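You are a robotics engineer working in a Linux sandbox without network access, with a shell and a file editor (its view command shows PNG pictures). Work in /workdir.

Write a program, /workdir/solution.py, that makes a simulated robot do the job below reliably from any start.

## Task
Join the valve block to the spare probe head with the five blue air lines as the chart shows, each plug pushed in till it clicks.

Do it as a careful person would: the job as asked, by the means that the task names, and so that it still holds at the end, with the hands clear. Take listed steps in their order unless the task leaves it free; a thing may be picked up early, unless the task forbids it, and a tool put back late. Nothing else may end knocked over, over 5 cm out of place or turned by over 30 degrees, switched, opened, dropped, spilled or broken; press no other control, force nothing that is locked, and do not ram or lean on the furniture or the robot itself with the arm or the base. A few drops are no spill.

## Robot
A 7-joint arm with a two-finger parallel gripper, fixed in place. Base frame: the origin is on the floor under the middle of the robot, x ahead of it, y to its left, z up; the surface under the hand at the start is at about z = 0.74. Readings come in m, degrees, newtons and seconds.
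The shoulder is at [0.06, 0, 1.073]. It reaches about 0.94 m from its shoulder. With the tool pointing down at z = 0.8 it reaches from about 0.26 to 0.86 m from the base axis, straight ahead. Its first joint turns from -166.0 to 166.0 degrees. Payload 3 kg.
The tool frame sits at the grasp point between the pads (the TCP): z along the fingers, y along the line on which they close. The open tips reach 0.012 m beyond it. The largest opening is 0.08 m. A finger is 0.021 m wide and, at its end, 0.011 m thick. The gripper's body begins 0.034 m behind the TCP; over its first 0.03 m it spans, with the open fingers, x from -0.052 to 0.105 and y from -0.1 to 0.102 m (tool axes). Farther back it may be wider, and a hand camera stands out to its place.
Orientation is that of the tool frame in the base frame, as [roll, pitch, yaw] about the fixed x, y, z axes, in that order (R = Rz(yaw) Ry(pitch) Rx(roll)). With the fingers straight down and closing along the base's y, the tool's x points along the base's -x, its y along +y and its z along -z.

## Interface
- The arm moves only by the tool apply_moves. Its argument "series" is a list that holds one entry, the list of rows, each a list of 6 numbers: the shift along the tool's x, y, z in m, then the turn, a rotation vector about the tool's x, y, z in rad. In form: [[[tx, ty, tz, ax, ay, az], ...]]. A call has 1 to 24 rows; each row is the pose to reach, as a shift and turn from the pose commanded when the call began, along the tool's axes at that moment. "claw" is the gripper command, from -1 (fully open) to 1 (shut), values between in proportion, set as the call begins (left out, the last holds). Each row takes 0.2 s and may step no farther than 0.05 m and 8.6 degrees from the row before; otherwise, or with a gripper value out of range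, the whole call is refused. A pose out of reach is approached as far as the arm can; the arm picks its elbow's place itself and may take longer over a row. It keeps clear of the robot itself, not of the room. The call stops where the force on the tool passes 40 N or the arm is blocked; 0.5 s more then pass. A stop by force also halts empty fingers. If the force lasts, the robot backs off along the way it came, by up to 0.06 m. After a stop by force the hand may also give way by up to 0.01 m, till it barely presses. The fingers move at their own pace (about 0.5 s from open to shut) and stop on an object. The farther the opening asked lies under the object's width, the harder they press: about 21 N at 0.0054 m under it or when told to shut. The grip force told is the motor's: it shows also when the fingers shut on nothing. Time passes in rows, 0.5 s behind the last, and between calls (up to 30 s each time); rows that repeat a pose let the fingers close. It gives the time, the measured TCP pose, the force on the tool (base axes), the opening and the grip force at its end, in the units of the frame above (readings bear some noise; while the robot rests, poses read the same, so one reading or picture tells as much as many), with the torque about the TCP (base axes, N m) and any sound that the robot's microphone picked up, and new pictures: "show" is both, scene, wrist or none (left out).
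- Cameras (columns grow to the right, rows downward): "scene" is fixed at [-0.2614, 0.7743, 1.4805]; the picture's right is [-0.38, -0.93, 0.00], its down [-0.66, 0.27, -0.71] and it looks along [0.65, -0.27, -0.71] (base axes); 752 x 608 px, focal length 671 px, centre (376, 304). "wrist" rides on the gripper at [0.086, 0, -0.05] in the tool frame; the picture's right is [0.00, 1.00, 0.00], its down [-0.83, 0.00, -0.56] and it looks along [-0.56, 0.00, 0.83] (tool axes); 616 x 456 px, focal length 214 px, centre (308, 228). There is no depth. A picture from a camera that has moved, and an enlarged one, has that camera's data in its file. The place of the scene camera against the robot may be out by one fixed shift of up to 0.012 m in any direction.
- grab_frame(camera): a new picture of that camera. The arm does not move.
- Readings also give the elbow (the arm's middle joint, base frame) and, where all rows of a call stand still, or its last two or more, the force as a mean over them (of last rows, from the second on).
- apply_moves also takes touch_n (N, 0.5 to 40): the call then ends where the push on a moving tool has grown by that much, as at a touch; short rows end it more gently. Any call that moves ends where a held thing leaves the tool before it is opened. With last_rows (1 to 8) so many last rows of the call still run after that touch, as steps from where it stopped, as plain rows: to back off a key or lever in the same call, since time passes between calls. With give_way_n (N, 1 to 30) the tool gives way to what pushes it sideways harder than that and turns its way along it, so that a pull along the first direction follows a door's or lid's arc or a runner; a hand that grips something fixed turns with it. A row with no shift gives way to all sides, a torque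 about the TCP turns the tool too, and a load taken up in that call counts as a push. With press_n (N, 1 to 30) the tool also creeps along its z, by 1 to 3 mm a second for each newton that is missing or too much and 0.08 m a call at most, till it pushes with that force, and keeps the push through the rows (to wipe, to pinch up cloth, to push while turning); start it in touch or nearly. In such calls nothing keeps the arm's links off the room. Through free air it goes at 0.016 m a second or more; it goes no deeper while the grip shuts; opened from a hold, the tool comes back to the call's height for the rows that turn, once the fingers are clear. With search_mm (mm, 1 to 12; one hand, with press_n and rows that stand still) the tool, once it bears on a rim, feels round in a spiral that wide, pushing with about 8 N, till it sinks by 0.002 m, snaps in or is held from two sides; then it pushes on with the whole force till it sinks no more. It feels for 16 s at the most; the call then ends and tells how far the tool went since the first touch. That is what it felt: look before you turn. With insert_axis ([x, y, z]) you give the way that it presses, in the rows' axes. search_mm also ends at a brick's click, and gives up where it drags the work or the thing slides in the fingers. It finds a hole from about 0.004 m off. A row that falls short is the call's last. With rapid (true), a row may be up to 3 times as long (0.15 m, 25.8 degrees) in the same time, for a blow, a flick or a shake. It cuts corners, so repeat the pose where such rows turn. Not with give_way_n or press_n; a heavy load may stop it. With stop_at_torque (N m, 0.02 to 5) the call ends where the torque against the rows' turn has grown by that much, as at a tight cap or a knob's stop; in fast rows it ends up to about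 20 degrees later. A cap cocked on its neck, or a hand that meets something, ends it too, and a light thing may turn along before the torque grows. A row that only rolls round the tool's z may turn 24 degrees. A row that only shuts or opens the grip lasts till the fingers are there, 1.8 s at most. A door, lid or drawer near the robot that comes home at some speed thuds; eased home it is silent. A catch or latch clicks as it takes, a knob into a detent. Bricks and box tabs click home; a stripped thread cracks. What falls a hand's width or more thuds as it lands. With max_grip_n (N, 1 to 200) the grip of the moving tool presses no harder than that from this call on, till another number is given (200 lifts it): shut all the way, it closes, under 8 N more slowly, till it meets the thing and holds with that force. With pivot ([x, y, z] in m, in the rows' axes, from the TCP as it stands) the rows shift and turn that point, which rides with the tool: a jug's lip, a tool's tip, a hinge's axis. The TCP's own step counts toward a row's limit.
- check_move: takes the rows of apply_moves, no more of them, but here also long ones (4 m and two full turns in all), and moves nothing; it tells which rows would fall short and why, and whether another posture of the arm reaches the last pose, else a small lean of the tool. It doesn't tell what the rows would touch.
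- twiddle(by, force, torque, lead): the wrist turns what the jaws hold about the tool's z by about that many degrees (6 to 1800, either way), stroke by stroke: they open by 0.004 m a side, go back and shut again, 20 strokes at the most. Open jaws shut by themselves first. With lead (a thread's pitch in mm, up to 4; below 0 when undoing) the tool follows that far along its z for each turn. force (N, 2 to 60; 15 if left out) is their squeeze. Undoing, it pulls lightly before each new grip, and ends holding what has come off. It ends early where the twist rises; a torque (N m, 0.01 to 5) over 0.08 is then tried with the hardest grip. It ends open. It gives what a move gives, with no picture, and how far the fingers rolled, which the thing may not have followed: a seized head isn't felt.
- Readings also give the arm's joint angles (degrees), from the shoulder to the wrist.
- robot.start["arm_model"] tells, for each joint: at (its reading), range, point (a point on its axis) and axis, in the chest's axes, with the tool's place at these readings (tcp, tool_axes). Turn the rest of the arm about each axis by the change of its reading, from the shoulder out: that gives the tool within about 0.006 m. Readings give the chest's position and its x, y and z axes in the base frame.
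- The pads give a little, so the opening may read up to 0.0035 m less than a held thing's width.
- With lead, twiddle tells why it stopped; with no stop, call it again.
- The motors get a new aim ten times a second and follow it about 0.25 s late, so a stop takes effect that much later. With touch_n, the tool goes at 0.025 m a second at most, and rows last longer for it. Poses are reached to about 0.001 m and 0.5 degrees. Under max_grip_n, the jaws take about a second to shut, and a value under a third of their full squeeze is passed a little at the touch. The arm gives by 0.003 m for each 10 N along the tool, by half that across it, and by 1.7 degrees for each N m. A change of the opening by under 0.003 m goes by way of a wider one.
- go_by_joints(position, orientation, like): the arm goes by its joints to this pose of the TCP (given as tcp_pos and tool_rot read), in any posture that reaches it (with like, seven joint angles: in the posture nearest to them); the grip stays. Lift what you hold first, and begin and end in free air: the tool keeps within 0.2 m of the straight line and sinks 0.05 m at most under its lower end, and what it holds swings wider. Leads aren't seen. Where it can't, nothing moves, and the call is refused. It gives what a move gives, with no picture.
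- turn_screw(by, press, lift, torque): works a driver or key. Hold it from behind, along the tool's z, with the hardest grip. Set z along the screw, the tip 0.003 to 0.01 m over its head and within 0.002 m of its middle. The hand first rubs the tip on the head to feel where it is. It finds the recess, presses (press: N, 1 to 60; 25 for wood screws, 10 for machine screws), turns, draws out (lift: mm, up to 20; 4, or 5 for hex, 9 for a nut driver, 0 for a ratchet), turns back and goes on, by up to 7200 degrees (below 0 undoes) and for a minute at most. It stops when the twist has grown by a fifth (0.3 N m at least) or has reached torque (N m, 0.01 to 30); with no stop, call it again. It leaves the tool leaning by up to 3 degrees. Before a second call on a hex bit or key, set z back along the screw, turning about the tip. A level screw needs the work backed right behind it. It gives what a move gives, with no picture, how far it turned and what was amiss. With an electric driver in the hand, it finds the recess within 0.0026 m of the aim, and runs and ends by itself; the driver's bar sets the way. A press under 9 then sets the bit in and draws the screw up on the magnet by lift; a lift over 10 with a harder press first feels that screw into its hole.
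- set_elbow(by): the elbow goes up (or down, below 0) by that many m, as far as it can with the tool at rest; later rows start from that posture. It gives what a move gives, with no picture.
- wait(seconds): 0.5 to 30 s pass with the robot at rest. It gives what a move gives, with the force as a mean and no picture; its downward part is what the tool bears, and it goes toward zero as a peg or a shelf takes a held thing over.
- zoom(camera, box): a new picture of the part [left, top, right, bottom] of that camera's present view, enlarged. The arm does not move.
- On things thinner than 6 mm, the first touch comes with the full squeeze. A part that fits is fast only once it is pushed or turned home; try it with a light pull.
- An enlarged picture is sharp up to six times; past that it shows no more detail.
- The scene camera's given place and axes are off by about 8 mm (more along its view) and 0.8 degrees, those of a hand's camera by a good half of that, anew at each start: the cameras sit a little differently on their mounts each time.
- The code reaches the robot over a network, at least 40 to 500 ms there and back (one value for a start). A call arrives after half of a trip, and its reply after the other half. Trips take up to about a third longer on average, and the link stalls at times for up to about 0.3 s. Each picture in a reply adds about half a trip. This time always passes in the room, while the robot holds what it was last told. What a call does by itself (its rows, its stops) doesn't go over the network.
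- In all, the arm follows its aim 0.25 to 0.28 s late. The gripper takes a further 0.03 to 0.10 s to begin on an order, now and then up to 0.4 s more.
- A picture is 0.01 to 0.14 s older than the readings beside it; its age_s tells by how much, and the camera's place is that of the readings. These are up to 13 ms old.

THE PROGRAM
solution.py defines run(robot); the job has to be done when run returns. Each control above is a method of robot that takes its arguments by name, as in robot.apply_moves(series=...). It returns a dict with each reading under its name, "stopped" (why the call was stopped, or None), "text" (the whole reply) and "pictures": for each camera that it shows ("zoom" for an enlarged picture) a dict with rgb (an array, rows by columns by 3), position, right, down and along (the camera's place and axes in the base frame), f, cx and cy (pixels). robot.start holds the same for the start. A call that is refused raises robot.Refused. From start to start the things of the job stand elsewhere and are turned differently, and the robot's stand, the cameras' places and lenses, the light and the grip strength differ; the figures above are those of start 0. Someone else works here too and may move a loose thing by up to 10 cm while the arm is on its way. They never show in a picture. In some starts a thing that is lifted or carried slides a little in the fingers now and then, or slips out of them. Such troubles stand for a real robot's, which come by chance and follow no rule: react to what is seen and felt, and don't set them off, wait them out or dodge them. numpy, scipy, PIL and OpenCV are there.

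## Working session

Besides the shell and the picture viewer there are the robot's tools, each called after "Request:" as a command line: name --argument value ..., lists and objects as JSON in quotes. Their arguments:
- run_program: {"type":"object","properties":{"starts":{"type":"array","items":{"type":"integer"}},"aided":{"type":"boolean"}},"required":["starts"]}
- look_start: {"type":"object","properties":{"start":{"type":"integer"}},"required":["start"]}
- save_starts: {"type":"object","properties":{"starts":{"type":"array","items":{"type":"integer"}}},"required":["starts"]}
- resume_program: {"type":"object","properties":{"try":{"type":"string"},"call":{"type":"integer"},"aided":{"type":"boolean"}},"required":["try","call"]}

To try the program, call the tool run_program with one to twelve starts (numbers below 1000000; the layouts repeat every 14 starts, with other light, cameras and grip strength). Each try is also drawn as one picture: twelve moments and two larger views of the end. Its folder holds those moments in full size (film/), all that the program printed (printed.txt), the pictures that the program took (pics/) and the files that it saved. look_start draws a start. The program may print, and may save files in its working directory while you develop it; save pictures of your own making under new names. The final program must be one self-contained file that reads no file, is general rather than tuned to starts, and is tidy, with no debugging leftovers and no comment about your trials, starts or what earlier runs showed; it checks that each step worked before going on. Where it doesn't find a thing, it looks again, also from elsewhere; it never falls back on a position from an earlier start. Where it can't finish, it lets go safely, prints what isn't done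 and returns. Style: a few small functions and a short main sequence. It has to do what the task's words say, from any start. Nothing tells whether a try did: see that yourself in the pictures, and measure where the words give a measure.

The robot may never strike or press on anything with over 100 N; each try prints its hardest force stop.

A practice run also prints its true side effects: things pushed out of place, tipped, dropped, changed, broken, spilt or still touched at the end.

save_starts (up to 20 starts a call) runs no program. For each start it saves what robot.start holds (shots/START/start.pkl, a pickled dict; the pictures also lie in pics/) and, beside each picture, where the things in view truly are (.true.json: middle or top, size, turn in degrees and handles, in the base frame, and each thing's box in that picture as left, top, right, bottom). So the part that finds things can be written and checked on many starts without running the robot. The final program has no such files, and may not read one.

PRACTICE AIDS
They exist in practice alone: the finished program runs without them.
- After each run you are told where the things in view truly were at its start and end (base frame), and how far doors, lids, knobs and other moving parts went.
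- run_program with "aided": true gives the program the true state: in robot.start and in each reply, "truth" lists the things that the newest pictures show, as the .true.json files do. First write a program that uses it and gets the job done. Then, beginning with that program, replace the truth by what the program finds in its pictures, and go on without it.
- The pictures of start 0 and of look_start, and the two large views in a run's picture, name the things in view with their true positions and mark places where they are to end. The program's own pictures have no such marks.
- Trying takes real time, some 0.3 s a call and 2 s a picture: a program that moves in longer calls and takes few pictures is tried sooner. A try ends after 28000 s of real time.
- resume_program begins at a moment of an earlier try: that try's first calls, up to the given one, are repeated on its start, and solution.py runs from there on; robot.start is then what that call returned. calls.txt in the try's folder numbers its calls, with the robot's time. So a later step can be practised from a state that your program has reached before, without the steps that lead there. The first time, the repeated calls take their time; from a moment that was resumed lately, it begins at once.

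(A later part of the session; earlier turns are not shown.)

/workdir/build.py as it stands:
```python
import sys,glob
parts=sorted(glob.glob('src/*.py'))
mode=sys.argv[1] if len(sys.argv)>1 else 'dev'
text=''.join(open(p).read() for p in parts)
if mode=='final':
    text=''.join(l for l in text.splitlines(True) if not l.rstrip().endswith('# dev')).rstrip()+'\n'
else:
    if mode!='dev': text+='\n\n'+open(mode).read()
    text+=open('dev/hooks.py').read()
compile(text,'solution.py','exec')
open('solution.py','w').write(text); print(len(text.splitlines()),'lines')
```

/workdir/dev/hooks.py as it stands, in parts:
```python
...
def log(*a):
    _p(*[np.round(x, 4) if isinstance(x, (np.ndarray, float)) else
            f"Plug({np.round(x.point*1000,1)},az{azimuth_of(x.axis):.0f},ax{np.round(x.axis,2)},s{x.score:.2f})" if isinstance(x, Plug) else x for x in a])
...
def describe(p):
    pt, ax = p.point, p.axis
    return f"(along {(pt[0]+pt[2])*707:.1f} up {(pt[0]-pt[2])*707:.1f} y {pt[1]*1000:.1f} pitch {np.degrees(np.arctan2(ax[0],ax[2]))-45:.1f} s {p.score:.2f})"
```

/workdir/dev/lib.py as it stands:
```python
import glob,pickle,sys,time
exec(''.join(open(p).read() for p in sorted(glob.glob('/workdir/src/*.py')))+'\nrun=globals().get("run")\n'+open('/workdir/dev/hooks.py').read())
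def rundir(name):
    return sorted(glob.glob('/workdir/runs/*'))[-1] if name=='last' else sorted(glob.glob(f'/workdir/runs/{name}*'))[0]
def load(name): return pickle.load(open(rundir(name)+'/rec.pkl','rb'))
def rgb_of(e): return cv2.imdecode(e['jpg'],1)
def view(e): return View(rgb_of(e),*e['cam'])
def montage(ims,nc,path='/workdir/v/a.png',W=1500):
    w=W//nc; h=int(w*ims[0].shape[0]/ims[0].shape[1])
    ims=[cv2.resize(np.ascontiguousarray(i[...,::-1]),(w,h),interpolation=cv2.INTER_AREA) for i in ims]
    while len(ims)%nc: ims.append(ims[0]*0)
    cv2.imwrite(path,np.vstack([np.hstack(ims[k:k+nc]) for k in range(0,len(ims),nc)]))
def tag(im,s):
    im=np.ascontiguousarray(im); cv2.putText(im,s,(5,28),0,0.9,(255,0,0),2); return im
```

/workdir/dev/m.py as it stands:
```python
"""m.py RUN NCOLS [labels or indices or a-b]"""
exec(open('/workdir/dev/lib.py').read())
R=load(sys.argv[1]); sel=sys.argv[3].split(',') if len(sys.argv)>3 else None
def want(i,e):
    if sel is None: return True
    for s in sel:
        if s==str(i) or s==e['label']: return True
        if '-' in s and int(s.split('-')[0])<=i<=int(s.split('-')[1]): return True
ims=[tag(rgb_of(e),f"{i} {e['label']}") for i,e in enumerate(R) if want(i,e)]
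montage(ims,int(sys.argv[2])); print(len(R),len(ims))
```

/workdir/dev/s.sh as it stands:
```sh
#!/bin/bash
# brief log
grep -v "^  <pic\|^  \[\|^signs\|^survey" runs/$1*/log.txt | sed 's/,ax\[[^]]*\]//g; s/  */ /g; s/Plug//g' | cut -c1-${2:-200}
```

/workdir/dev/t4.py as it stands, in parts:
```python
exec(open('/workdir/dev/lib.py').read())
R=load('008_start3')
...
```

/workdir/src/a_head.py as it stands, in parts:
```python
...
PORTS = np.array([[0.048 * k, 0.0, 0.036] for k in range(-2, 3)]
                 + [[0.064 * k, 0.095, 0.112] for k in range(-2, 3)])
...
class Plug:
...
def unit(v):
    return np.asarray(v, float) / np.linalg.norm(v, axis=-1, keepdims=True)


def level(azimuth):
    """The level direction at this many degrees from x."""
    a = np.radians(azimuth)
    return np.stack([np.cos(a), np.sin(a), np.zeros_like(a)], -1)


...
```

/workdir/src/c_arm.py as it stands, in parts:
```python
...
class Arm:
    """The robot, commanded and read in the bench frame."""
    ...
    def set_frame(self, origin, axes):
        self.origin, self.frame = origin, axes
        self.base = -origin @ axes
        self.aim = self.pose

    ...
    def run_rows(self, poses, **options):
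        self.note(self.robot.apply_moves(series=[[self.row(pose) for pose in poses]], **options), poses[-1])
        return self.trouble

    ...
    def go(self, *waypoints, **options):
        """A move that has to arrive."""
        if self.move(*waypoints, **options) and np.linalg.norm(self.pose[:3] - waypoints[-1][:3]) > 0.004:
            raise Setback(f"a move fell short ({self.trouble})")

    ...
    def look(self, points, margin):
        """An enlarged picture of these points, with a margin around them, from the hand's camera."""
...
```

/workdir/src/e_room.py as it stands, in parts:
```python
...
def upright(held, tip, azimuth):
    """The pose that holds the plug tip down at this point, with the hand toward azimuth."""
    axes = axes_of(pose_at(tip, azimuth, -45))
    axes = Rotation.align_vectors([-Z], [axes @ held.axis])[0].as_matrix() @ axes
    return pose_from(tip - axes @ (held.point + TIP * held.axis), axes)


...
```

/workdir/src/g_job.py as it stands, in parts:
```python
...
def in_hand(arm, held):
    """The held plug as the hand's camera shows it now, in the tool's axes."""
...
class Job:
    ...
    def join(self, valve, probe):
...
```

View /workdir/v/a.png

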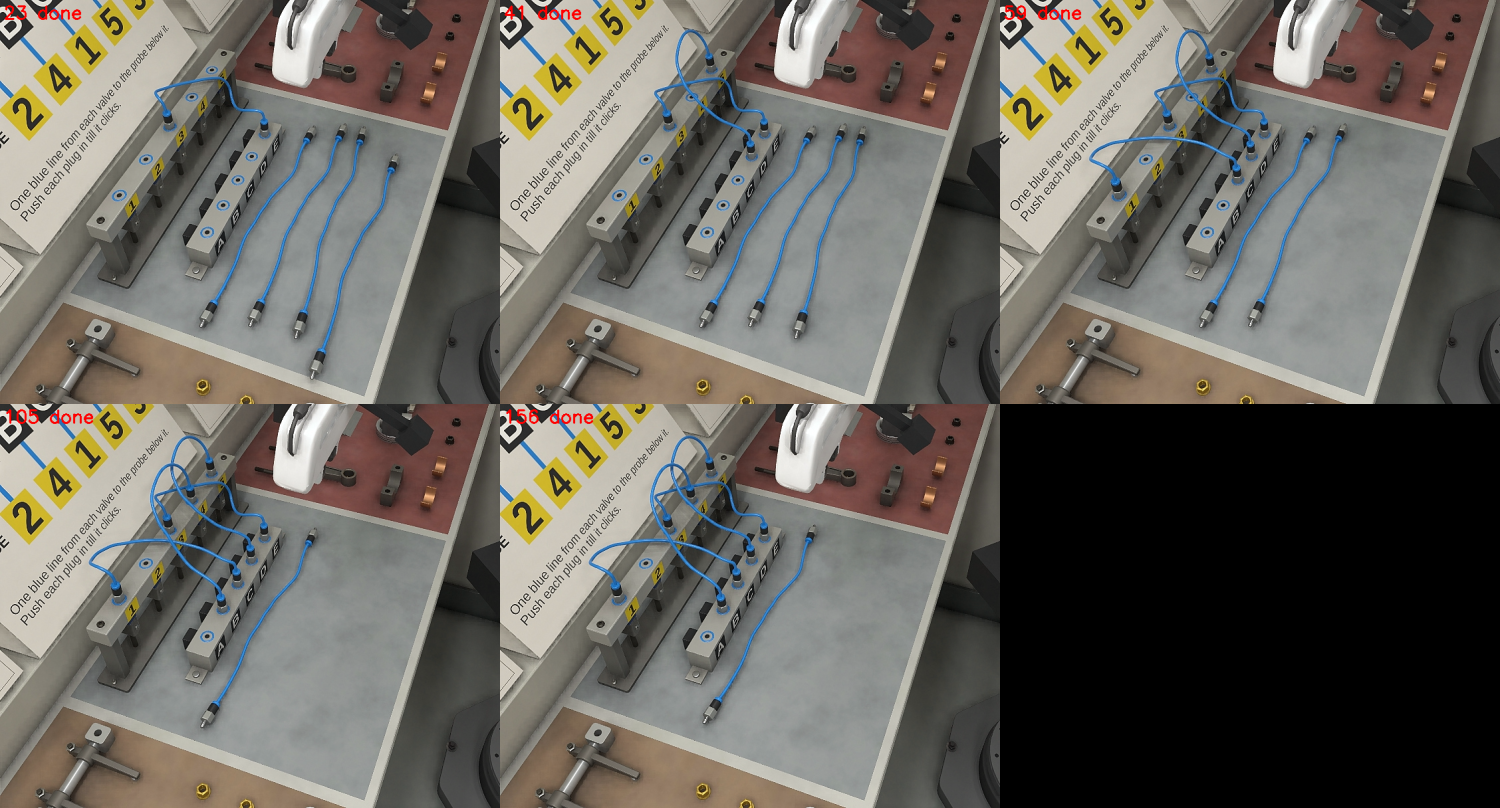

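```bash
cd /workdir && nproc && free -g | head -2 && grep -h "pick_up\]" runs/010_start*/log.txt | grep -B1 -A1 "stopped" | cut -c1-215 | sed 's/q \[[^]]*\]//' | head -60; for s in 0 2 3; do echo start $s; grep "^found\|^pushed\|^held" runs/010_start$s/log.txt | grep -B1 "^found" | grep -v "^--" | paste - - | cut -c1-200; done
```

```text
2
               total        used        free      shared  buff/cache   available
Mem:               3           0           3           0           0           3
  [466 pick_up] [-203.   -95.2   27.4] [180  45   0] miss 3.0 0.2 F [-0.4  0.1  0.4] gap 26.0  el 1.2
  [468 pick_up] [-202.8  -96.9   22.9] [-180   44   -1] miss 6.4 0.5 F [-1.1 -0.8  1. ] gap 26.0  el 1.2 stopped in row 5: touch
  [470 pick_up] [-202.3  -96.8   23.5] [180  44   0] miss 0.8 0.4 F [-1.2 -1.6  1.5] gap 9.8  el 1.2
--
  [502 pick_up] [-198.7 -150.6   25.2] [-176   44    0] miss 2.7 0.3 F [ 0.3 -0.7 -0.4] gap 26.3  el 1.23
  [505 pick_up] [-199.1 -152.    15.9] [-176   44    0] miss 2.4 0.4 F [ 1.  -0.4  1.1] gap 26.3  el 1.22 stopped in row 7: touch
  [506 pick_up] [-198.9 -152.    17. ] [-176   44    0] miss 1.1 0.2 F [ 0.4 -0.   2.5] gap 10.7  el 1.22
--
  [189 pick_up] [ 134.  -181.6   25.1] [-111   46    0] miss 1.4 0.3 F [ 0.1 -0.5 -0.5] gap 26.1  el 1.29
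  [190 pick_up] [ 133.5 -181.4   23.8] [-111   46    0] miss 7.3 0.4 F [0.  0.  1.9] gap 26.1  el 1.29 stopped in row 4: touch
  [192 pick_up] [ 133.5 -181.4   23.8] [-111   46    0] miss 0.0 0.0 F [-0.2 -0.1  0.5] gap 9.2  el 1.29
--
  [43 pick_up] [ 189.  -148.9   48.6] [-12  45   0] miss 1.9 0.2 F [ 0.1 -0.2 -0.3] gap 10.5  el 1.34
  [96 pick_up] [ 124.2 -174.7   28.4] [-115   44    0] miss 3.0 0.6 F [ 0.4 -0.   6.6] gap 26.6  el 1.32 stopped in row 4: the force on the tool passed its limit at 40 N (the readi
  [97 pick_up] [ 123.3 -175.3   28. ] [-115   44    0] miss 11.2 0.5 F [-0.4 -0.3  0.8] gap 26.6  el 1.31 stopped in row 3: touch
  [99 pick_up] [ 124.2 -174.6   27.9] [-115   44    0] miss 1.1 0.1 F [0.3 0.1 0.5] gap 0.0  el 1.32
--
  [122 pick_up] [ 124.5 -171.8   28.3] [-116   45    0] miss 4.0 0.2 F [-0.  -0.3  5.2] gap 26.3  el 1.3
  [123 pick_up] [ 124.6 -171.5   28.5] [-117   45    0] miss 12.2 0.1 F [ 0.3 -0.5  3.8] gap 26.3  el 1.3 stopped in row 3: touch
  [125 pick_up] [ 124.5 -172.8   28.4] [-117   45    0] miss 1.3 0.0 F [-0.2  0.3  0.6] gap 0.0  el 1.3
--
  [148 pick_up] [ 123.4 -176.1   28.3] [-120   41    0] miss 2.5 0.4 F [ 0.3 -1.9  8.9] gap 26.0  el 1.31
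  [149 pick_up] [ 123.5 -176.    28.5] [-120   41   -1] miss 11.6 0.6 F [0.7 0.2 2.7] gap 26.0  el 1.31 stopped in row 2: touch
  [151 pick_up] [ 123.6 -175.9   28.3] [-120   41    0] miss 0.2 0.6 F [-1.1  0.4  2.9] gap 0.0  el 1.31
--
  [172 pick_up] [ 125.4 -175.3   28.1] [-118   45   -1] miss 2.5 0.8 F [-1.5 -1.2 15.1] gap 26.0  el 1.31
  [173 pick_up] [ 125.4 -175.2   28.4] [-118   45   -1] miss 11.7 1.1 F [0.  0.3 4. ] gap 26.0  el 1.3 stopped in row 2: touch
  [175 pick_up] [ 125.4 -175.1   27.8] [-118   45    0] miss 0.6 1.1 F [-0.   0.1  4.4] gap 0.1  el 1.31
--
  [197 pick_up] [ 126.3 -175.3   27.7] [-117   45   -1] miss 2.2 0.8 F [ 0.2  0.1 19.2] gap 26.0  el 1.3
  [198 pick_up] [ 125.8 -175.1   28.1] [-116   45   -1] miss 11.4 0.7 F [-0.5 -0.5  7.3] gap 25.8  el 1.3 stopped in row 2: touch
  [200 pick_up] [ 126.2 -175.2   27.6] [-116   45   -1] miss 0.6 0.1 F [0.2 1.2 4.4] gap 0.1  el 1.3
--
  [220 pick_up] [ 126.7 -175.3   27.8] [-116   46    0] miss 2.2 0.6 F [ 0.   0.6 13.2] gap 26.0  el 1.3
  [222 pick_up] [ 126.4 -175.2   28.1] [-116   46   -1] miss 11.4 0.8 F [-0.7 -0.5  4.8] gap 26.0  el 1.3 stopped in row 3: touch
  [223 pick_up] [ 126.8 -176.5   28.1] [-116   45    0] miss 1.4 0.4 F [0.  0.5 2.2] gap 0.0  el 1.3
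start 0
held (along 0.7 up -11.2 y -0.0 pitch 0.1 s 1.00) seen (along 2.0 up -12.3 y 0.3 pitch 7.4 s 0.79)	found [ 0.865  -0.9307 -8.4419]
held (along 0.6 up -11.7 y 0.0 pitch -0.2 s 1.00) seen (along 2.7 up -11.5 y 0.3 pitch 14.4 s 0.66)	found [-0.1334  1.3168 -4.9097]
held (along -0.0 up -12.3 y 0.0 pitch 0.0 s 1.00) seen (along 0.8 up -12.8 y 0.0 pitch 6.1 s 0.65)	found [ 0.6021 -0.232  -8.5362]
held (along 1.3 up -11.8 y -0.0 pitch -0.2 s 1.00) seen (along 1.8 up -11.0 y 0.8 pitch 12.6 s 0.71)	found [ 0.9286 -1.5659 -9.0203]
held (along 0.7 up -10.9 y 0.0 pitch 0.1 s 1.00) seen (along -0.5 up -13.0 y 0.2 pitch 9.5 s 0.69)	found [ 0.9138  0.1544 -7.6342]
held (along -0.3 up -12.5 y 0.0 pitch -0.3 s 1.00) seen (along 1.2 up -10.2 y 0.2 pitch -0.4 s 0.60)	found [-0.4124  0.0929 -7.3531]
held (along 2.3 up -11.2 y 0.0 pitch 0.2 s 1.00) seen (along 2.2 up -10.6 y 0.2 pitch 5.7 s 0.67)	found [-0.1399 -0.0024 -3.1655]
held (along 0.8 up -11.3 y 0.0 pitch -0.1 s 1.00) seen (along 1.3 up -11.4 y 0.6 pitch 7.7 s 0.68)	found [-1.8094 -5.9458 -8.2274]
held (along 1.1 up -9.1 y 0.0 pitch -0.0 s 1.00) seen (along 4.7 up -0.9 y 1.4 pitch 22.3 s 0.50)	found [-0.4691 -6.4569 -5.7344]
held (along 2.1 up -9.5 y 0.0 pitch -0.1 s 1.00) seen (along 3.2 up -10.3 y 0.3 pitch 11.1 s 0.68)	found [-0.2142 -1.679  -9.5565]
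held (along 0.1 up -13.3 y 0.0 pitch 0.2 s 1.00) seen (along -0.1 up -14.6 y 0.3 pitch 7.1 s 0.68)	found [-0.1484 -0.7055 -3.5778]
held (along 0.2 up -13.6 y -0.0 pitch -0.1 s 1.00) seen (along 0.4 up -11.3 y 0.2 pitch -3.2 s 0.56)	found [ 0.4273  0.1983 -3.1792]
start 2
held (along 0.5 up -11.3 y 0.0 pitch -0.2 s 1.00) seen (along 1.5 up -12.3 y -0.4 pitch 7.5 s 0.80)	found [-0.3808 -1.9329 -7.741 ]
held (along -0.5 up -17.5 y -0.0 pitch 0.1 s 1.00) seen (along 0.0 up -16.3 y -0.3 pitch 11.0 s 0.64)	found [ 0.2963 -0.1777 -3.688 ]
held (along 1.5 up -11.3 y -0.0 pitch 0.2 s 1.00) seen (along 2.4 up -11.6 y -0.6 pitch 7.6 s 0.73)	found [ 0.4285 -0.9987 -7.5427]
held (along -0.5 up -10.2 y 0.0 pitch -0.2 s 1.00) seen (along 3.3 up -10.3 y -0.2 pitch 15.3 s 0.79)	found [ 0.1448 -0.271  -6.1738]
held (along 0.4 up -13.2 y -0.0 pitch -0.4 s 1.00) seen (along 1.0 up -12.6 y -0.6 pitch 6.6 s 0.82)	found [ 0.0722 -0.9985 -8.7849]
held (along 0.5 up -12.3 y 0.0 pitch 0.0 s 1.00) seen (along 1.9 up -11.4 y -0.1 pitch 4.4 s 0.75)	found [-0.0697 -1.6551 -4.5166]
start 3
held (along -0.6 up -12.2 y 0.0 pitch -0.1 s 1.00) seen (along 0.5 up -12.8 y -0.1 pitch 5.4 s 0.76)	found [-0.2036 -0.7771 -7.7623]
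```

```bash
cd /workdir && dev/s.sh 010_start2 170 | grep -v "^held\|^found\|^pushed" | head -50; python dev/m.py 010_start2 3 7-12
```

```text
calibrate 39 0.57 [ 3. -3.1 11.2 4.7 -3. -2.8 -4.4 -0.4 -0.2 -370.2 -4.5 -0.3 -0.3 -375.9]
digits [2 4 1 5 3] [1. 0.99 0.99 0.98 0.99] [0.79 0.59 0.68 0.75 0.8 ]
choose ([ 132. -246. 6.5],az0,s0.99) [ 0.132 -0.246 0.0167 0. 45. 0. ] 6.4831
close ([ 134. -246. 6.5],az0,s0.92) ([ 134. -245. 6.5],az0,s1.00) ([ 132.4 -246.3 6.4],az-1,s0.76)
lay ([ 170. -158.6 6.5],az-65,s1.00)
choose ([ 158. -150. 6.5],az-100,s0.83) [ 0.1563 -0.1561 0.0163 -115. -20. 0. ] 7.3773
close ([ 157. -149. 6.5],az-110,s0.54) ([ 165. -139. 6.5],az-30,s0.17) ([ 156.5 -150.3 15.7],az-37,s0.22)
SETBACK the plug is unclear from close by
choose ([ 158. -150. 6.5],az-100,s0.81) [ 0.1563 -0.1561 0.0163 -115. -20. 0. ] 5.364
close ([ 161. -150. 6.5],az-90,s0.53) ([ 158. -148. 6.5],az-110,s0.23) ([ 159. -149.9 6.3],az-103,s0.65)
SETBACK a move fell short (out of reach)
choose ([ 163. -171. 6.5],az-100,s0.62) [ 0.1609 -0.1747 0.0188 -100. 0. 12. ] 6.9634
close ([ 167. -170. 6.5],az-90,s0.54) ([ 165. -170. 6.5],az-100,s0.94) ([ 165.1 -170.2 6.1],az-101,s0.85)
choose ([ 134. -182. 6.5],az-110,s0.71) [ 0.134 -0.182 0.0167 -110. 45. 0. ] 8.2018
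close ([ 136. -182. 6.5],az-110,s0.75) ([ 136. -183. 6.5],az-110,s0.58) ([ 135.2 -181.9 6.2],az-111,s0.94)
choose ([ 173. -206. 6.5],az-10,s0.98) [ 0.173 -0.206 0.0167 -10. 45. 0. ] 6.3941
close ([ 174. -206. 6.5],az-10,s1.00) ([ 175. -206. 6.5],az-10,s0.96) ([ 173.5 -205.4 5.8],az-4,s0.82)
lay ([ 84.5 -206.8 6.5],az-80,s1.00)
choose ([ 75. -192. 6.5],az-120,s0.55) [ 0.075 -0.192 0.0167 -120. 45. 0. ] 9.9344
close ([ 75. -192. 6.5],az-120,s0.73) ([ 75. -190. 6.5],az-120,s0.67) ([ 74.1 -190.3 7.5],az-118,s0.85)
choose ([ 106. -166. 6.5],az0,s0.96) [ 0.106 -0.166 0.0167 0. 45. 0. ] 6.2891
close ([ 106. -168. 6.5],az-10,s0.91) ([ 108. -166. 6.5],az0,s0.78) ([ 105.8 -166.9 4.7],az-1,s0.74)
lay ([ 33. -187.1 6.5],az-80,s1.00)
choose ([ 28. -181. 6.5],az-120,s0.78) [ 0.028 -0.181 0.0167 -120. 45. 0. ] 10.1397
close ([ 28. -180. 6.5],az-120,s1.00) ([ 29. -180. 6.5],az-120,s0.73) ([ 28.4 -180.2 5.1],az-124,s0.79)
choose ([-189. -116. 6.5],az180,s0.78) [ -0.189 -0.116 0.0167 180. 45. 0. ] 5.4254
close ([-185. -116. 6.5],az180,s1.00) ([-187. -116. 6.5],az180,s0.75) ([-185.2 -116.4 1.6],az180,s0.62)
SETBACK the plug is unclear from close by
choose ([-184. 8. 6.5],az-170,s0.74) [-0.19 0.0055 0.0209 10. 20. 12. ] 4.228
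SETBACK a move fell short (out of reach)
choose ([ 131. -101. 6.5],az0,s0.99) [ 0.1374 -0.101 0.0163 180. 20. 0. ] 3.6964
close ([ 131. -100. 6.5],az0,s0.99) ([ 131. -100. 6.5],az0,s1.00) ([ 131.2 -100.3 5.8],az1,s0.72)
choose ([ 134. -102. 6.5],az0,s1.00) [ 0.1404 -0.102 0.0163 180. 20. 0. ] 3.7001
close ([ 135. -101. 6.5],az0,s0.96) ([ 134. -102. 6.5],az0,s1.00) ([ 133.7 -101.9 6.9],az2,s0.72)
choose ([ 136. -103. 6.5],az0,s0.99) [ 0.1424 -0.103 0.0163 180. 20. 0. ] 3.701
close ([ 137. -102. 6.5],az0,s0.88) ([ 135. -103. 6.5],az0,s1.00) ([ 136.2 -102.3 5.7],az2,s0.74)
choose ([ 137. -105. 6.5],az10,s0.95) [ 0.1454 -0.1035 0.0169 190. 40. 0. ] 3.5306
close ([ 138. -104. 6.5],az10,s1.00) ([ 138. -104. 6.5],az10,s1.00) ([ 137. -105.2 6.1],az6,s0.86)
choose ([ 139. -101. 6.5],az10,s0.94) [ 0.1474 -0.0995 0.0169 190. 40. 0. ] 3.4167
close ([ 138. -101. 6.5],az10,s0.97) ([ 140. -100. 6.5],az10,s0.92) ([ 139. -101.5 6. ],az6,s0.86)
132 6
```

View /workdir/v/a.png

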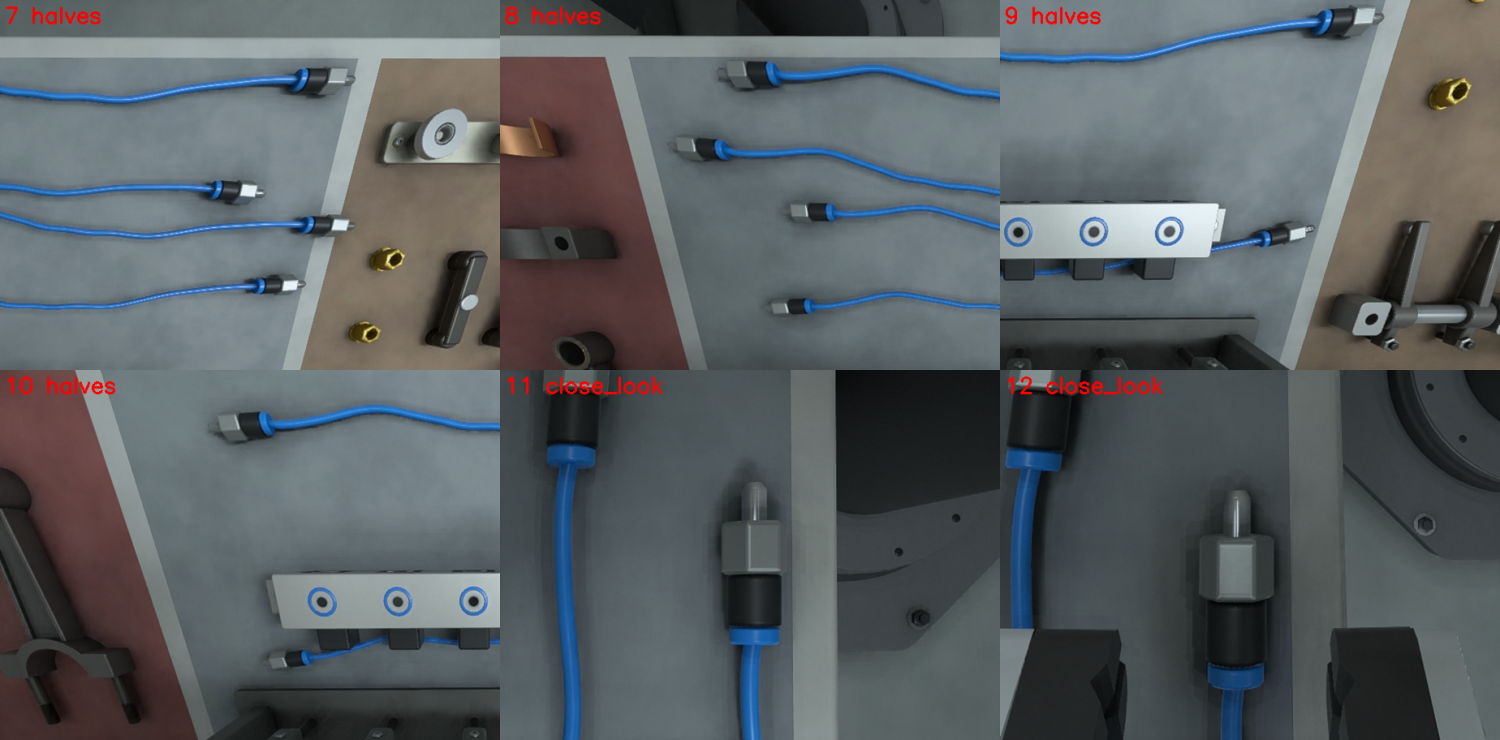

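```bash
cd /workdir && grep -n "SETBACK\|pic .* in_hand\|pic .* scene" runs/010_start0/log.txt | tr -d '\n' | cut -c1-1200; echo; awk 'NR>=330 && NR<=400' runs/010_start0/log.txt | grep -A8 "^held" | grep -v "^signs\|^survey" | sed 's/q \[[^]]*\]//' | cut -c1-260 | head -40
```

```text
34:  <pic 13 in_hand>42:  <pic 14 in_hand>78:  <pic 21 in_hand>82:  <pic 22 in_hand>116:  <pic 31 in_hand>124:  <pic 32 in_hand>161:  <pic 39 in_hand>165:  <pic 40 in_hand>198:  <pic 49 in_hand>206:  <pic 50 in_hand>241:  <pic 57 in_hand>245:  <pic 58 in_hand>278:  <pic 67 in_hand>281:SETBACK a move fell short (stopped in row 16: the held thing left the tool; the commanded pose is now the measured one)282:  <pic 68 scene>302:  <pic 75 in_hand>310:  <pic 76 in_hand>344:  <pic 83 in_hand>348:  <pic 84 in_hand>359:  <pic 85 scene>361:SETBACK the plug did not click362:  <pic 86 scene>388:  <pic 93 in_hand>392:  <pic 94 in_hand>402:  <pic 95 scene>404:SETBACK the plug did not click405:  <pic 96 scene>431:  <pic 103 in_hand>435:  <pic 104 in_hand>468:  <pic 113 in_hand>476:  <pic 114 in_hand>509:  <pic 121 in_hand>513:  <pic 122 in_hand>

held (along 0.8 up -11.3 y 0.0 pitch -0.1 s 1.00) seen (along 1.0 up -13.2 y 0.0 pitch -0.7 s 0.76)
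  [576 plug_probe] [ 47.   37.6 201.7] [-105  -45    0] miss 2.1 0.1 F [-0.1  0.4 -0.3] gap 10.9  el 1.27
  [579 insert] [ 62.3  83.5 153.9] [-105  -45    0] miss 1.3 0.1 F [-0.5 -0.8 -0.5] gap 10.9  el 1.22
  <pic 84 in_hand>
held (along 0.8 up -11.3 y 0.0 pitch -0.1 s 1.00) seen (along 1.3 up -11.4 y 0.6 pitch 7.7 s 0.68)
  [581 push_home] [ 62.7  84.9 146.4] [-105  -45    0] miss 1.9 0.1 F [-0.6  0.4 -0.4] gap 10.9  el 1.21
  [583 push_home] [ 61.8  83.6 139.7] [-105  -45    0] miss 7.8 0.1 F [ 0.4 -0.2  0.4] gap 10.8  el 1.21 stopped in row 6: touch
  [601 push_home] [ 59.3  78.1 133.7] [-106  -45    0] miss 8.5 0.9 F [-0.  -0.4  7.8] gap 10.6  el 1.2 the tool went since the first touch: [-0.0056, -0.0023, -0.0054]
found [-1.8094 -5.9458 -8.2274]
  [603 push_home] [ 59.4  78.  133.6] [-106  -46    0] miss 5.7 0.9 F [ 1.5 -0.5 12.2] gap 10.6  el 1.2
  [604 push_home] [ 59.3  78.2 131.8] [-106  -46    0] miss 4.8 1.0 F [ 2.1 -1.7 17. ] gap 10.9  el 1.2
  [606 push_home] [ 59.3  77.9 130.7] [-106  -46   -1] miss 5.8 1.1 F [ 2.3 -3.  21.2] gap 10.9  el 1.2
  [608 push_home] [ 59.1  77.8 130.2] [-107  -46   -1] miss 8.1 1.3 F [ 2.5 -1.8 26.9] gap 11.0  el 1.2
--
held (along 1.1 up -9.1 y 0.0 pitch -0.0 s 1.00) seen (along 4.3 up -13.0 y 0.4 pitch 4.2 s 0.82)
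  [655 plug_probe] [ 48.8  38.4 199.5] [-105  -45    0] miss 2.7 0.2 F [ 1.3 -0.1 -0.2] gap 10.7  el 1.27
  [657 insert] [ 62.5  87.6 153.5] [-105  -45    0] miss 1.8 0.2 F [-0.1  0.4  0.1] gap 10.7  el 1.22
  <pic 94 in_hand>
held (along 1.1 up -9.1 y 0.0 pitch -0.0 s 1.00) seen (along 4.7 up -0.9 y 1.4 pitch 22.3 s 0.50)
  [660 push_home] [ 63.   87.5 145.2] [-105  -45    0] miss 2.0 0.2 F [0.1 0.1 0.6] gap 10.7  el 1.22
  [661 push_home] [ 63.1  87.2 142.1] [-105  -45    0] miss 10.1 0.2 F [ 0.4 -0.3 -0.7] gap 10.7  el 1.22 stopped in row 4: touch
  [679 push_home] [ 61.2  79.8 136.4] [-104  -46   -1] miss 9.6 0.6 F [-1.1 -0.2  7.7] gap 10.8  el 1.21 the tool went since the first touch: [-0.006, -0.0037, -0.0049]
found [-0.4691 -6.4569 -5.7344]
  [681 push_home] [ 60.8  79.8 136.3] [-104  -46   -1] miss 7.1 0.7 F [ 3.2  0.3 12.7] gap 10.8  el 1.22
  [682 push_home] [ 60.8  80.3 135.2] [-105  -46   -1] miss 6.1 0.9 F [ 4.5 -2.2 19.1] gap 10.8  el 1.21
  [684 push_home] [ 60.8  80.3 133.6] [-105  -46   -1] miss 6.6 1.0 F [ 5.7 -1.4 23.3] gap 10.8  el 1.21
```

```bash
cd /workdir && python dev/m.py 010_start0 3 83,84,85,93,94,95,22,40,104; sed -n 262,283p runs/010_start0/log.txt | sed 's/q \[[^]]*\]//' | cut -c1-220
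```

```text
125 9
  [450 raise_elbow] [  0.6 -68.1 211.5] [-90  16   0] miss 1.8 0.2 F [ 0.6 -0.1 -0.5] gap 79.7  el 1.28 out of reach, approached as far as the arm can: row 1
  <pic 61 halves>
  <pic 62 halves>
  <pic 63 halves>
  <pic 64 halves>
survey Plug([117.  -93.    6.5],az0,ax[1. 0. 0.],s0.99) Plug([101.  -44.    6.5],az0,ax[1. 0. 0.],s0.99) Plug([-218.   -61.     6.5],az-170,ax[-0.98 -0.17  0.  ],s0.56) Plug([-203.   -96.     6.5],az180,ax[-1.  0.  0.],s
choose Plug([-203.   -96.     6.5],az180,ax[-1.  0.  0.],s0.51) [ -0.203   -0.096    0.0167 180.      45.       0.    ] 5.5095
  [461 close_look] [-161.  -170.6  118.1] [180  34   0] miss 4.9 0.3 F [ 0.7 -0.3  0.4] gap 26.0  el 1.3
  <pic 65 close_look>
  [464 close_look] [-202.5  -93.    68.2] [-180   45    0] miss 3.4 0.1 F [ 1.  -0.3 -0.5] gap 26.0  el 1.22
  <pic 66 close_look>
close Plug([-201.   -97.     6.5],az180,ax[-1.  0.  0.],s1.00) Plug([-202.   -97.     6.5],az180,ax[-1.  0.  0.],s1.00) Plug([-200.9  -96.8    5.7],az180,ax[-1.    0.   -0.01],s0.92)
  [466 pick_up] [-203.   -95.2   27.4] [180  45   0] miss 3.0 0.2 F [-0.4  0.1  0.4] gap 26.0  el 1.2
  [468 pick_up] [-202.8  -96.9   22.9] [-180   44   -1] miss 6.4 0.5 F [-1.1 -0.8  1. ] gap 26.0  el 1.2 stopped in row 5: touch
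  [470 pick_up] [-202.3  -96.8   23.5] [180  44   0] miss 0.8 0.4 F [-1.2 -1.6  1.5] gap 9.8  el 1.2
  [472 pick_up] [-202.   -97.2   52.9] [180  44   0] miss 0.9 0.6 F [-0.3  0.3 -0.3] gap 9.8  el 1.22
  <pic 67 in_hand>
held (along -1.2 up -17.8 y -0.0 pitch 0.1 s 1.00) seen (along -1.8 up -17.8 y -1.2 pitch -3.2 s 0.74)
  [477 plug_valve] [ -15.8 -130.3  339.2] [180  45   0] miss 52.3 0.3 F [ 1.8 -0.9  3.7] gap 0.0  el 1.38 heard: thud stopped in row 16: the held thing left the tool
SETBACK a move fell short (stopped in row 16: the held thing left the tool; the commanded pose is now the measured one)
  <pic 68 scene>
  [480 let_go] [ -16.  -129.5  336.8] [180  45   0] miss 2.5 0.3 F [-0.2  0.1  0.1] gap 25.8  el 1.38
```

View /workdir/v/a.png

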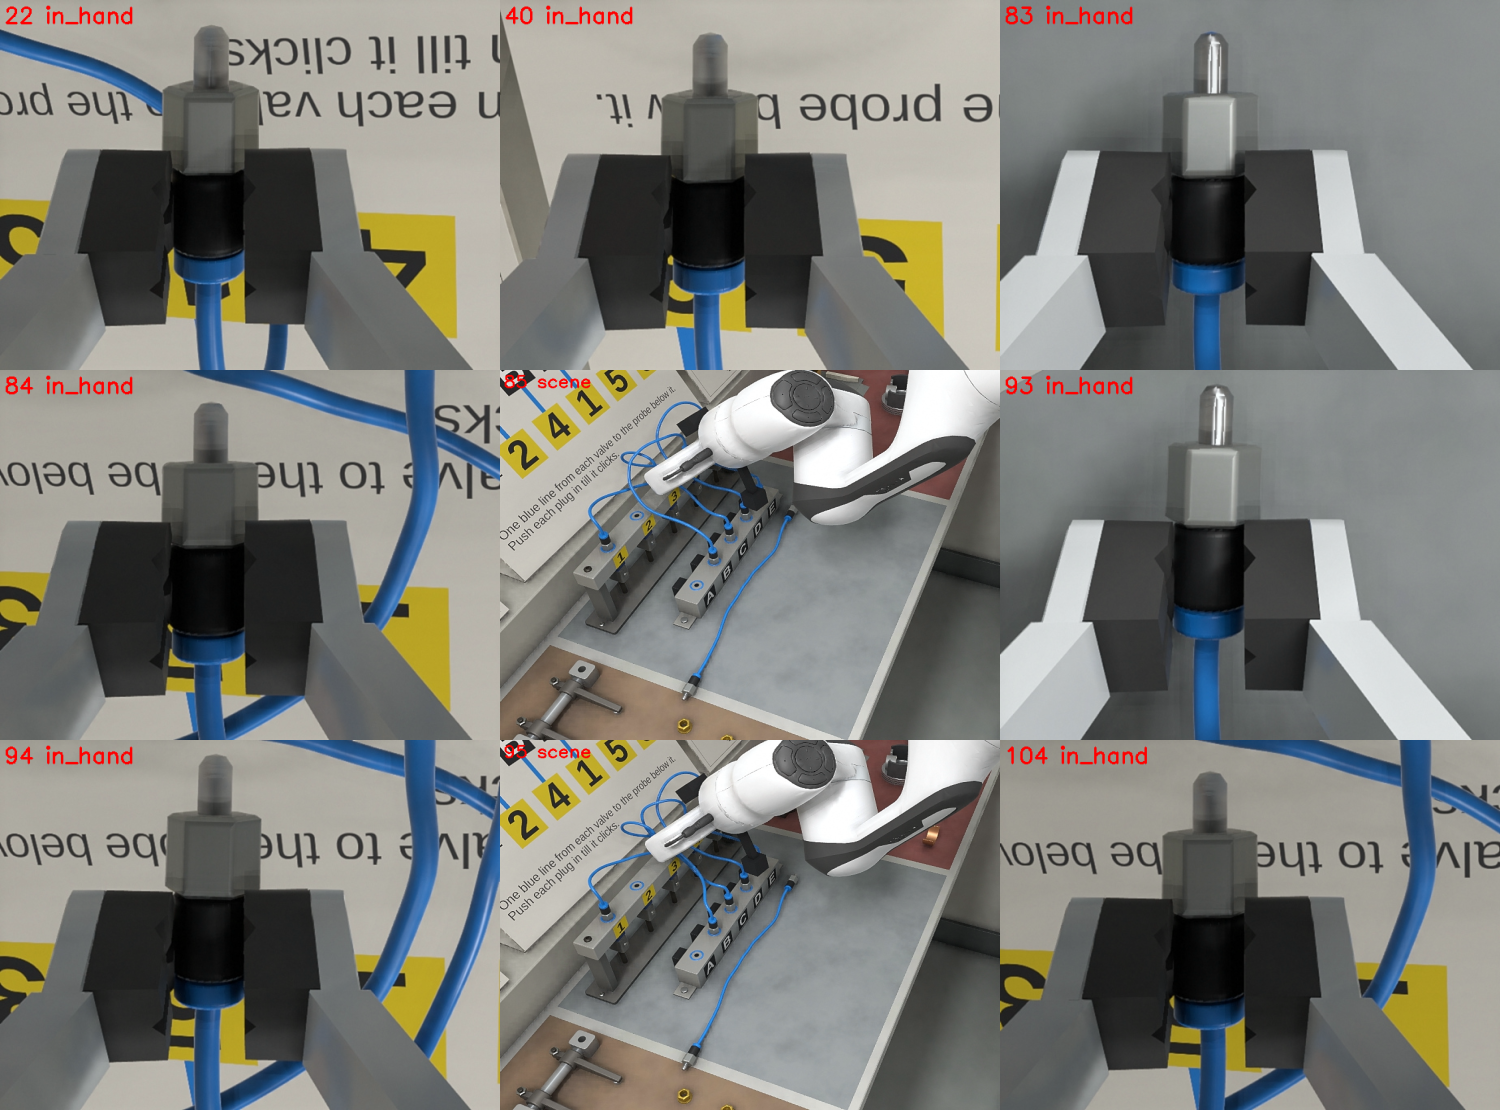

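```bash
cd /workdir && sed -n 28,48p runs/010_start0/calls.txt | cut -c1-150; cat dev/e2.py | head -30; python - <<'E'
exec(open('/workdir/dev/lib.py').read())
R=load('010_start0')
e=R[14]; print(repr(e['frame']), e['pose'])
E
```

```text
28 49.4 s apply_moves
29 51.2 s apply_moves
30 51.7 s zoom
31 56.8 s apply_moves
32 57.4 s check_move
33 62.4 s apply_moves
34 65.4 s wait
35 70.1 s apply_moves
36 73.2 s apply_moves
37 73.6 s zoom
38 75.9 s apply_moves
39 78.0 s apply_moves
40 91.7 s apply_moves
41 93.4 s apply_moves
42 95.2 s apply_moves
43 96.9 s apply_moves
44 99.3 s apply_moves
45 102.1 s apply_moves
46 104.8 s apply_moves
47 107.0 s apply_moves
48 108.3 s set_elbow
def grasp_pose(plug):
    az = azimuth_of(plug.axis); pitch = np.degrees(np.arcsin(plug.axis[2]))
    return pose_at(plug.point + 0.0098*Z, az, 45)

def take(arm, p):
    g = grasp_pose(p)
    s = unit(np.cross(Z, p.axis)); s = s*np.sign(s @ (np.array([0,-0.15,0]) - p.point))
    v1 = shifted(viewpoint(p.point, 0.19, g[3], 0), 0.07*s)
    arm.go(np.r_[v1[:2], 0.2, v1[3:]], v1, claw=0.35); a = arm.look(p.point, 0.045)
    c = spot_plugs(a, p.point, 0.03, 0.03)[0]; c = fit_plug([a], c); log('first', c); g = grasp_pose(c)
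    arm.go(shifted(g, 0.08*Z), shifted(g, 0.045*Z)); b = arm.look(p.point, 0.04)
    c = fit_plug([a, b], c); log('both', c); g = grasp_pose(c)
    arm.go(shifted(g, 0.015*Z)); arm.move(g, step=0.004, touch_n=6)
    arm.open_to(0); 
    held = Plug((c.point - arm.pose[:3]) @ axes_of(arm.pose), np.array([1,0,1])/2**0.5); held.point[1] = 0
    log('held', held); inhand(arm)
    return held

def inhand(arm):
    return arm.look(arm.pose[:3] + axes_of(arm.pose) @ np.array([-0.002,0,0.012]), 0.027)

def holding(held, point, az):
    """pose that holds the plug upright with its tip at point"""
    pose = pose_at(np.zeros(3), az, -45)
    return shifted(pose, point - axes_of(pose) @ (held.point + TIP*held.axis))

def insert(arm, held, port, az):
    arm.go(holding(held, port + 0.012*Z, az), step=0.02); inhand(arm); shot(arm)
    arm.go(holding(held, port + 0.004*Z, az), step=0.004)
    arm.move(holding(held, port - 0.009*Z, az), step=0.002, touch_n=4)
(array([0.36995177, 0.6481775 , 0.74007344]), array([[ 0.70837358,  0.70583771,  0.        ],
       [-0.70583771,  0.70837358,  0.        ],
       [ 0.        ,  0.        ,  1.        ]]), array([ 0.00567581,  0.00272927,  0.00130834,  0.00210265, -0.01034363, -0.00056297])) [   0.09355353   -0.00839091    0.07952656 -115.40273886  -45.           -0.2       ]
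```

```bash
cd /workdir && cat > dev/e3.py <<'E'
def run(robot):
    robot.start.setdefault("pictures", {})
    robot.start["pictures"]["wrist"] = robot.grab_frame(camera="wrist")["pictures"]["wrist"]
    arm = Arm(robot)
    arm.set_frame(np.array([0.36995177, 0.6481775, 0.74007344]), np.array([[0.70837358, 0.70583771, 0], [-0.70583771, 0.70837358, 0], [0, 0, 1.]]))
    arm.mount = np.array([0.00567581, 0.00272927, 0.00130834, 0.00210265, -0.01034363, -0.00056297])
    a, u = 0.0007, -0.0112
    held = Plug(np.array([a + u, 0, a - u]) * 0.7071, unit([1, 0, 1]))
    port, az = PORTS[4], -115
    arm.look(port + 0.008 * Z, 0.02)
    for way, ds in ((level(az), (1, 0, 2, -1, 3, -2, 4, -3, 5, -4, 7, -6)), (level(az + 90), (1, -1, 2, -2, 3, -3, 4, -4))):
        for d in ds:
            p = port + way * d / 1000
            arm.go(upright(held, p + 0.004 * Z, az), step=0.004)
            arm.run_rows([arm.aim] * 3)
            f0 = arm.force
            out = []
            for depth in (0, 1, 2, 3, 4, 5):
                t = upright(held, p - depth / 1000 * Z, az)
                arm.run_rows([t] * 4)
                off = (arm.pose - upright(held, port, az))[:3] * 1000
                f = arm.force - f0
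                out.append(f"{depth}: z{off[2]:.1f} a{off @ level(az):.1f} l{off @ level(az + 90):.1f} F{f[2]:.1f}/{f @ level(az):.1f}/{f @ level(az + 90):.1f}")
                if f[2] > 4.5: break
            arm.go(upright(held, p + 0.004 * Z, az), step=0.004)
            log("peck", np.round(way, 1), d, " | ".join(out))
            if d in (1, 4, -4, -6): log("seen", describe(in_hand(arm, held)))
E
python build.py dev/e3.py
```

```text
973 lines
```

Request:
resume_program --try "010_start0" --call 36

```text
start 0: the program ran to its end; ended at 293 s after 138 calls; force stops 0; side effects: al line2 b is still touched; picture: runs/011_start0/film.png
truly, at the start (base frame, m): blue air line middle [0.216, 0.482, 0.743]; air line plug middle [0.096, 0.601, 0.746], turned 132.0 degrees; air line plug middle [0.33, 0.358, 0.746], turned 126.0 degrees; blue air line middle [0.285, 0.466, 0.743]; air line plug middle [0.179, 0.598, 0.746], turned 126.0 degrees; air line plug middle [0.385, 0.331, 0.746], turned 120.0 degrees; blue air line middle [0.234, 0.566, 0.743]; air line plug middle [0.12, 0.69, 0.746], turned 130.0 degrees; air line plug middle [0.345, 0.438, 0.746], turned 124.0 degrees; blue air line middle [0.275, 0.612, 0.743]; air line plug middle [0.152, 0.728, 0.746], turned 134.0 degrees; air line plug middle [0.393, 0.492, 0.746], turned 128.0 degrees; blue air line middle [0.295, 0.654, 0.743]; air line plug middle [0.168, 0.765, 0.746], turned 136.0 degrees; air line plug middle [0.418, 0.539, 0.746], turned 130.0 degrees; bearing shell middle [0.429, 0.292, 0.75], turned -45.0 degrees
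truly, at the end (base frame, m): blue air line middle [0.215, 0.482, 0.743]; air line plug middle [0.096, 0.602, 0.746], turned 133.0 degrees; blue air line middle [0.419, 0.51, 0.796]; air line plug middle [0.297, 0.44, 0.748], turned 17.0 degrees; air line plug middle [0.44, 0.586, 0.798], turned -147.0 degrees; blue air line middle [0.234, 0.566, 0.743]; air line plug middle [0.12, 0.69, 0.746], turned 130.0 degrees; air line plug middle [0.345, 0.438, 0.746], turned 123.0 degrees; blue air line middle [0.275, 0.612, 0.743]; air line plug middle [0.152, 0.728, 0.746], turned 134.0 degrees; air line plug middle [0.393, 0.492, 0.746], turned 128.0 degrees; blue air line middle [0.295, 0.654, 0.743]; air line plug middle [0.168, 0.765, 0.746], turned 136.0 degrees; air line plug middle [0.418, 0.539, 0.746], turned 130.0 degrees; connecting rod middle [0.59, 0.439, 0.75], turned -45.0 degrees; air line chart middle [0.566, 0.824, 0.953], turned -47.0 degrees
real time 437
```

```bash
cd /workdir && dev/s.sh 011 260; python dev/m.py 011 3
```

```text
peck [-0.4 -0.9 0. ] 1 0: z-0.4 a2.1 l0.7 F1.4/-0.8/-0.0 | 1: z-1.9 a2.3 l0.3 F1.7/-1.3/1.8 | 2: z-2.0 a2.2 l0.0 F3.6/1.1/3.6 | 3: z-3.0 a1.9 l-0.1 F6.0/1.7/3.6
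seen (along 2.8 up -8.9 y 0.3 pitch 0.7 s 0.68)
peck [-0.4 -0.9 0. ] 0 0: z-0.7 a1.4 l0.3 F2.0/1.0/0.6 | 1: z-1.9 a1.2 l0.2 F2.9/2.1/2.1 | 2: z-1.9 a1.1 l0.2 F2.6/1.9/1.3 | 3: z-2.1 a0.6 l-0.0 F5.6/3.0/3.4
peck [-0.4 -0.9 0. ] 2 0: z0.3 a1.8 l0.1 F0.7/-0.4/0.4 | 1: z-0.8 a1.9 l0.2 F2.3/-0.4/0.8 | 2: z-2.0 a1.9 l0.2 F3.6/-1.7/1.2 | 3: z-2.0 a1.9 l0.2 F3.5/-1.5/1.3 | 4: z-2.3 a2.1 l0.3 F5.2/-1.5/1.6
peck [-0.4 -0.9 0. ] -1 0: z0.3 a-1.2 l-0.5 F2.6/-0.0/0.0 | 1: z0.2 a-1.1 l-0.6 F4.6/0.5/0.8
peck [-0.4 -0.9 0. ] 3 0: z-0.5 a3.4 l-0.3 F1.6/0.4/1.1 | 1: z-1.2 a3.5 l-0.4 F2.3/-0.5/0.2 | 2: z-1.5 a3.4 l-0.3 F3.2/0.6/-0.8 | 3: z-2.1 a3.5 l-0.1 F4.2/1.6/-0.8 | 4: z-2.3 a3.5 l-0.1 F5.2/1.4/-0.7
peck [-0.4 -0.9 0. ] -2 0: z0.3 a-1.8 l-0.2 F1.7/0.0/0.1 | 1: z0.3 a-1.8 l-0.1 F3.3/0.5/-0.6 | 2: z0.3 a-1.8 l-0.1 F5.0/1.3/-0.4
peck [-0.4 -0.9 0. ] 4 0: z0.3 a3.8 l-0.4 F-0.1/-0.3/0.8 | 1: z-0.2 a3.7 l-0.3 F1.0/0.0/0.7 | 2: z-1.4 a3.8 l-0.4 F2.5/-0.1/0.5 | 3: z-1.9 a3.9 l-0.1 F3.7/0.2/0.9 | 4: z-2.1 a3.8 l-0.2 F4.5/-0.1/0.3 | 5: z-3.0 a3.7 l-0.3 F5.4/-0.3/-1.2
seen (along 2.2 up -10.2 y 0.8 pitch -3.9 s 0.71)
peck [-0.4 -0.9 0. ] -3 0: z0.3 a-2.1 l0.3 F3.2/1.0/0.2 | 1: z0.3 a-2.3 l0.1 F5.1/2.3/1.7
peck [-0.4 -0.9 0. ] 5 0: z-0.4 a4.2 l0.2 F1.1/0.9/1.2 | 1: z-0.9 a4.3 l0.2 F1.9/0.1/0.7 | 2: z-2.1 a4.6 l0.2 F3.2/-0.1/0.3 | 3: z-2.5 a4.7 l0.2 F4.3/-1.1/1.6 | 4: z-2.5 a4.8 l0.1 F4.9/-1.3/1.8
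peck [-0.4 -0.9 0. ] -4 0: z0.2 a-4.6 l0.8 F2.4/-0.2/0.4 | 1: z0.1 a-4.3 l0.6 F5.0/-1.2/1.8
seen (along 3.0 up -7.8 y 0.0 pitch -1.1 s 0.58)
peck [-0.4 -0.9 0. ] 7 0: z-1.0 a6.6 l-0.1 F0.8/-0.0/1.3 | 1: z-1.4 a6.6 l-0.0 F1.5/-0.8/1.6 | 2: z-1.7 a6.9 l0.3 F2.7/-0.6/0.6 | 3: z-2.0 a6.9 l0.3 F3.1/-0.8/0.5 | 4: z-2.9 a6.7 l-0.2 F6.6/1.4/2.5
peck [-0.4 -0.9 0. ] -6 0: z0.1 a-6.5 l0.5 F0.3/-0.2/-0.4 | 1: z-0.2 a-6.5 l0.4 F2.0/-0.3/0.4 | 2: z-0.4 a-6.3 l0.4 F5.0/-1.0/0.7
seen (along 2.9 up -8.9 y -0.5 pitch -0.5 s 0.57)
peck [ 0.9 -0.4 0. ] 1 0: z-0.2 a0.2 l0.8 F0.8/-0.0/-0.5 | 1: z-0.3 a-0.8 l0.4 F4.1/1.1/0.8 | 2: z-0.5 a0.2 l0.6 F4.0/0.2/0.3 | 3: z-0.6 a0.2 l0.6 F6.4/1.2/0.8
seen (along 2.7 up -10.1 y -0.4 pitch -2.5 s 0.62)
peck [ 0.9 -0.4 0. ] -1 0: z-0.4 a0.5 l-0.2 F2.9/0.1/0.9 | 1: z-0.4 a0.5 l-0.2 F4.7/0.7/0.6
peck [ 0.9 -0.4 0. ] 2 0: z0.6 a0.5 l2.5 F0.3/0.1/0.4 | 1: z-0.3 a0.8 l2.7 F1.5/0.3/0.2 | 2: z-0.5 a0.9 l2.6 F5.1/0.5/0.6
peck [ 0.9 -0.4 0. ] -2 0: z-0.5 a-0.7 l-2.6 F2.4/0.2/0.3 | 1: z-0.6 a-0.6 l-2.6 F5.3/0.3/0.8
peck [ 0.9 -0.4 0. ] 3 0: z-0.1 a0.1 l2.9 F2.3/0.1/0.7 | 1: z-0.1 a0.1 l2.9 F2.9/-0.3/0.6 | 2: z-0.5 a1.5 l3.1 F4.6/-1.0/0.9
peck [ 0.9 -0.4 0. ] -3 0: z-0.5 a0.3 l-2.8 F0.3/0.4/-0.1 | 1: z-0.8 a0.4 l-2.8 F4.6/0.5/1.1
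peck [ 0.9 -0.4 0. ] 4 0: z-0.6 a-0.5 l2.9 F-0.0/-0.2/-0.1 | 1: z-0.7 a-0.5 l2.9 F2.6/-0.2/0.5 | 2: z-0.9 a0.1 l3.2 F4.7/-0.8/0.1
seen (along -4.6 up -22.4 y -0.1 pitch -11.6 s 0.62)
peck [ 0.9 -0.4 0. ] -4 0: z-0.8 a-0.1 l-3.6 F0.1/0.1/0.4 | 1: z-1.0 a-0.1 l-3.6 F2.0/-0.2/0.2 | 2: z-1.1 a0.2 l-3.8 F3.0/-0.6/0.5 | 3: z-1.2 a0.3 l-3.9 F7.0/0.4/0.8
seen (along 3.2 up -7.3 y 0.7 pitch -1.7 s 0.55)
8 8
```

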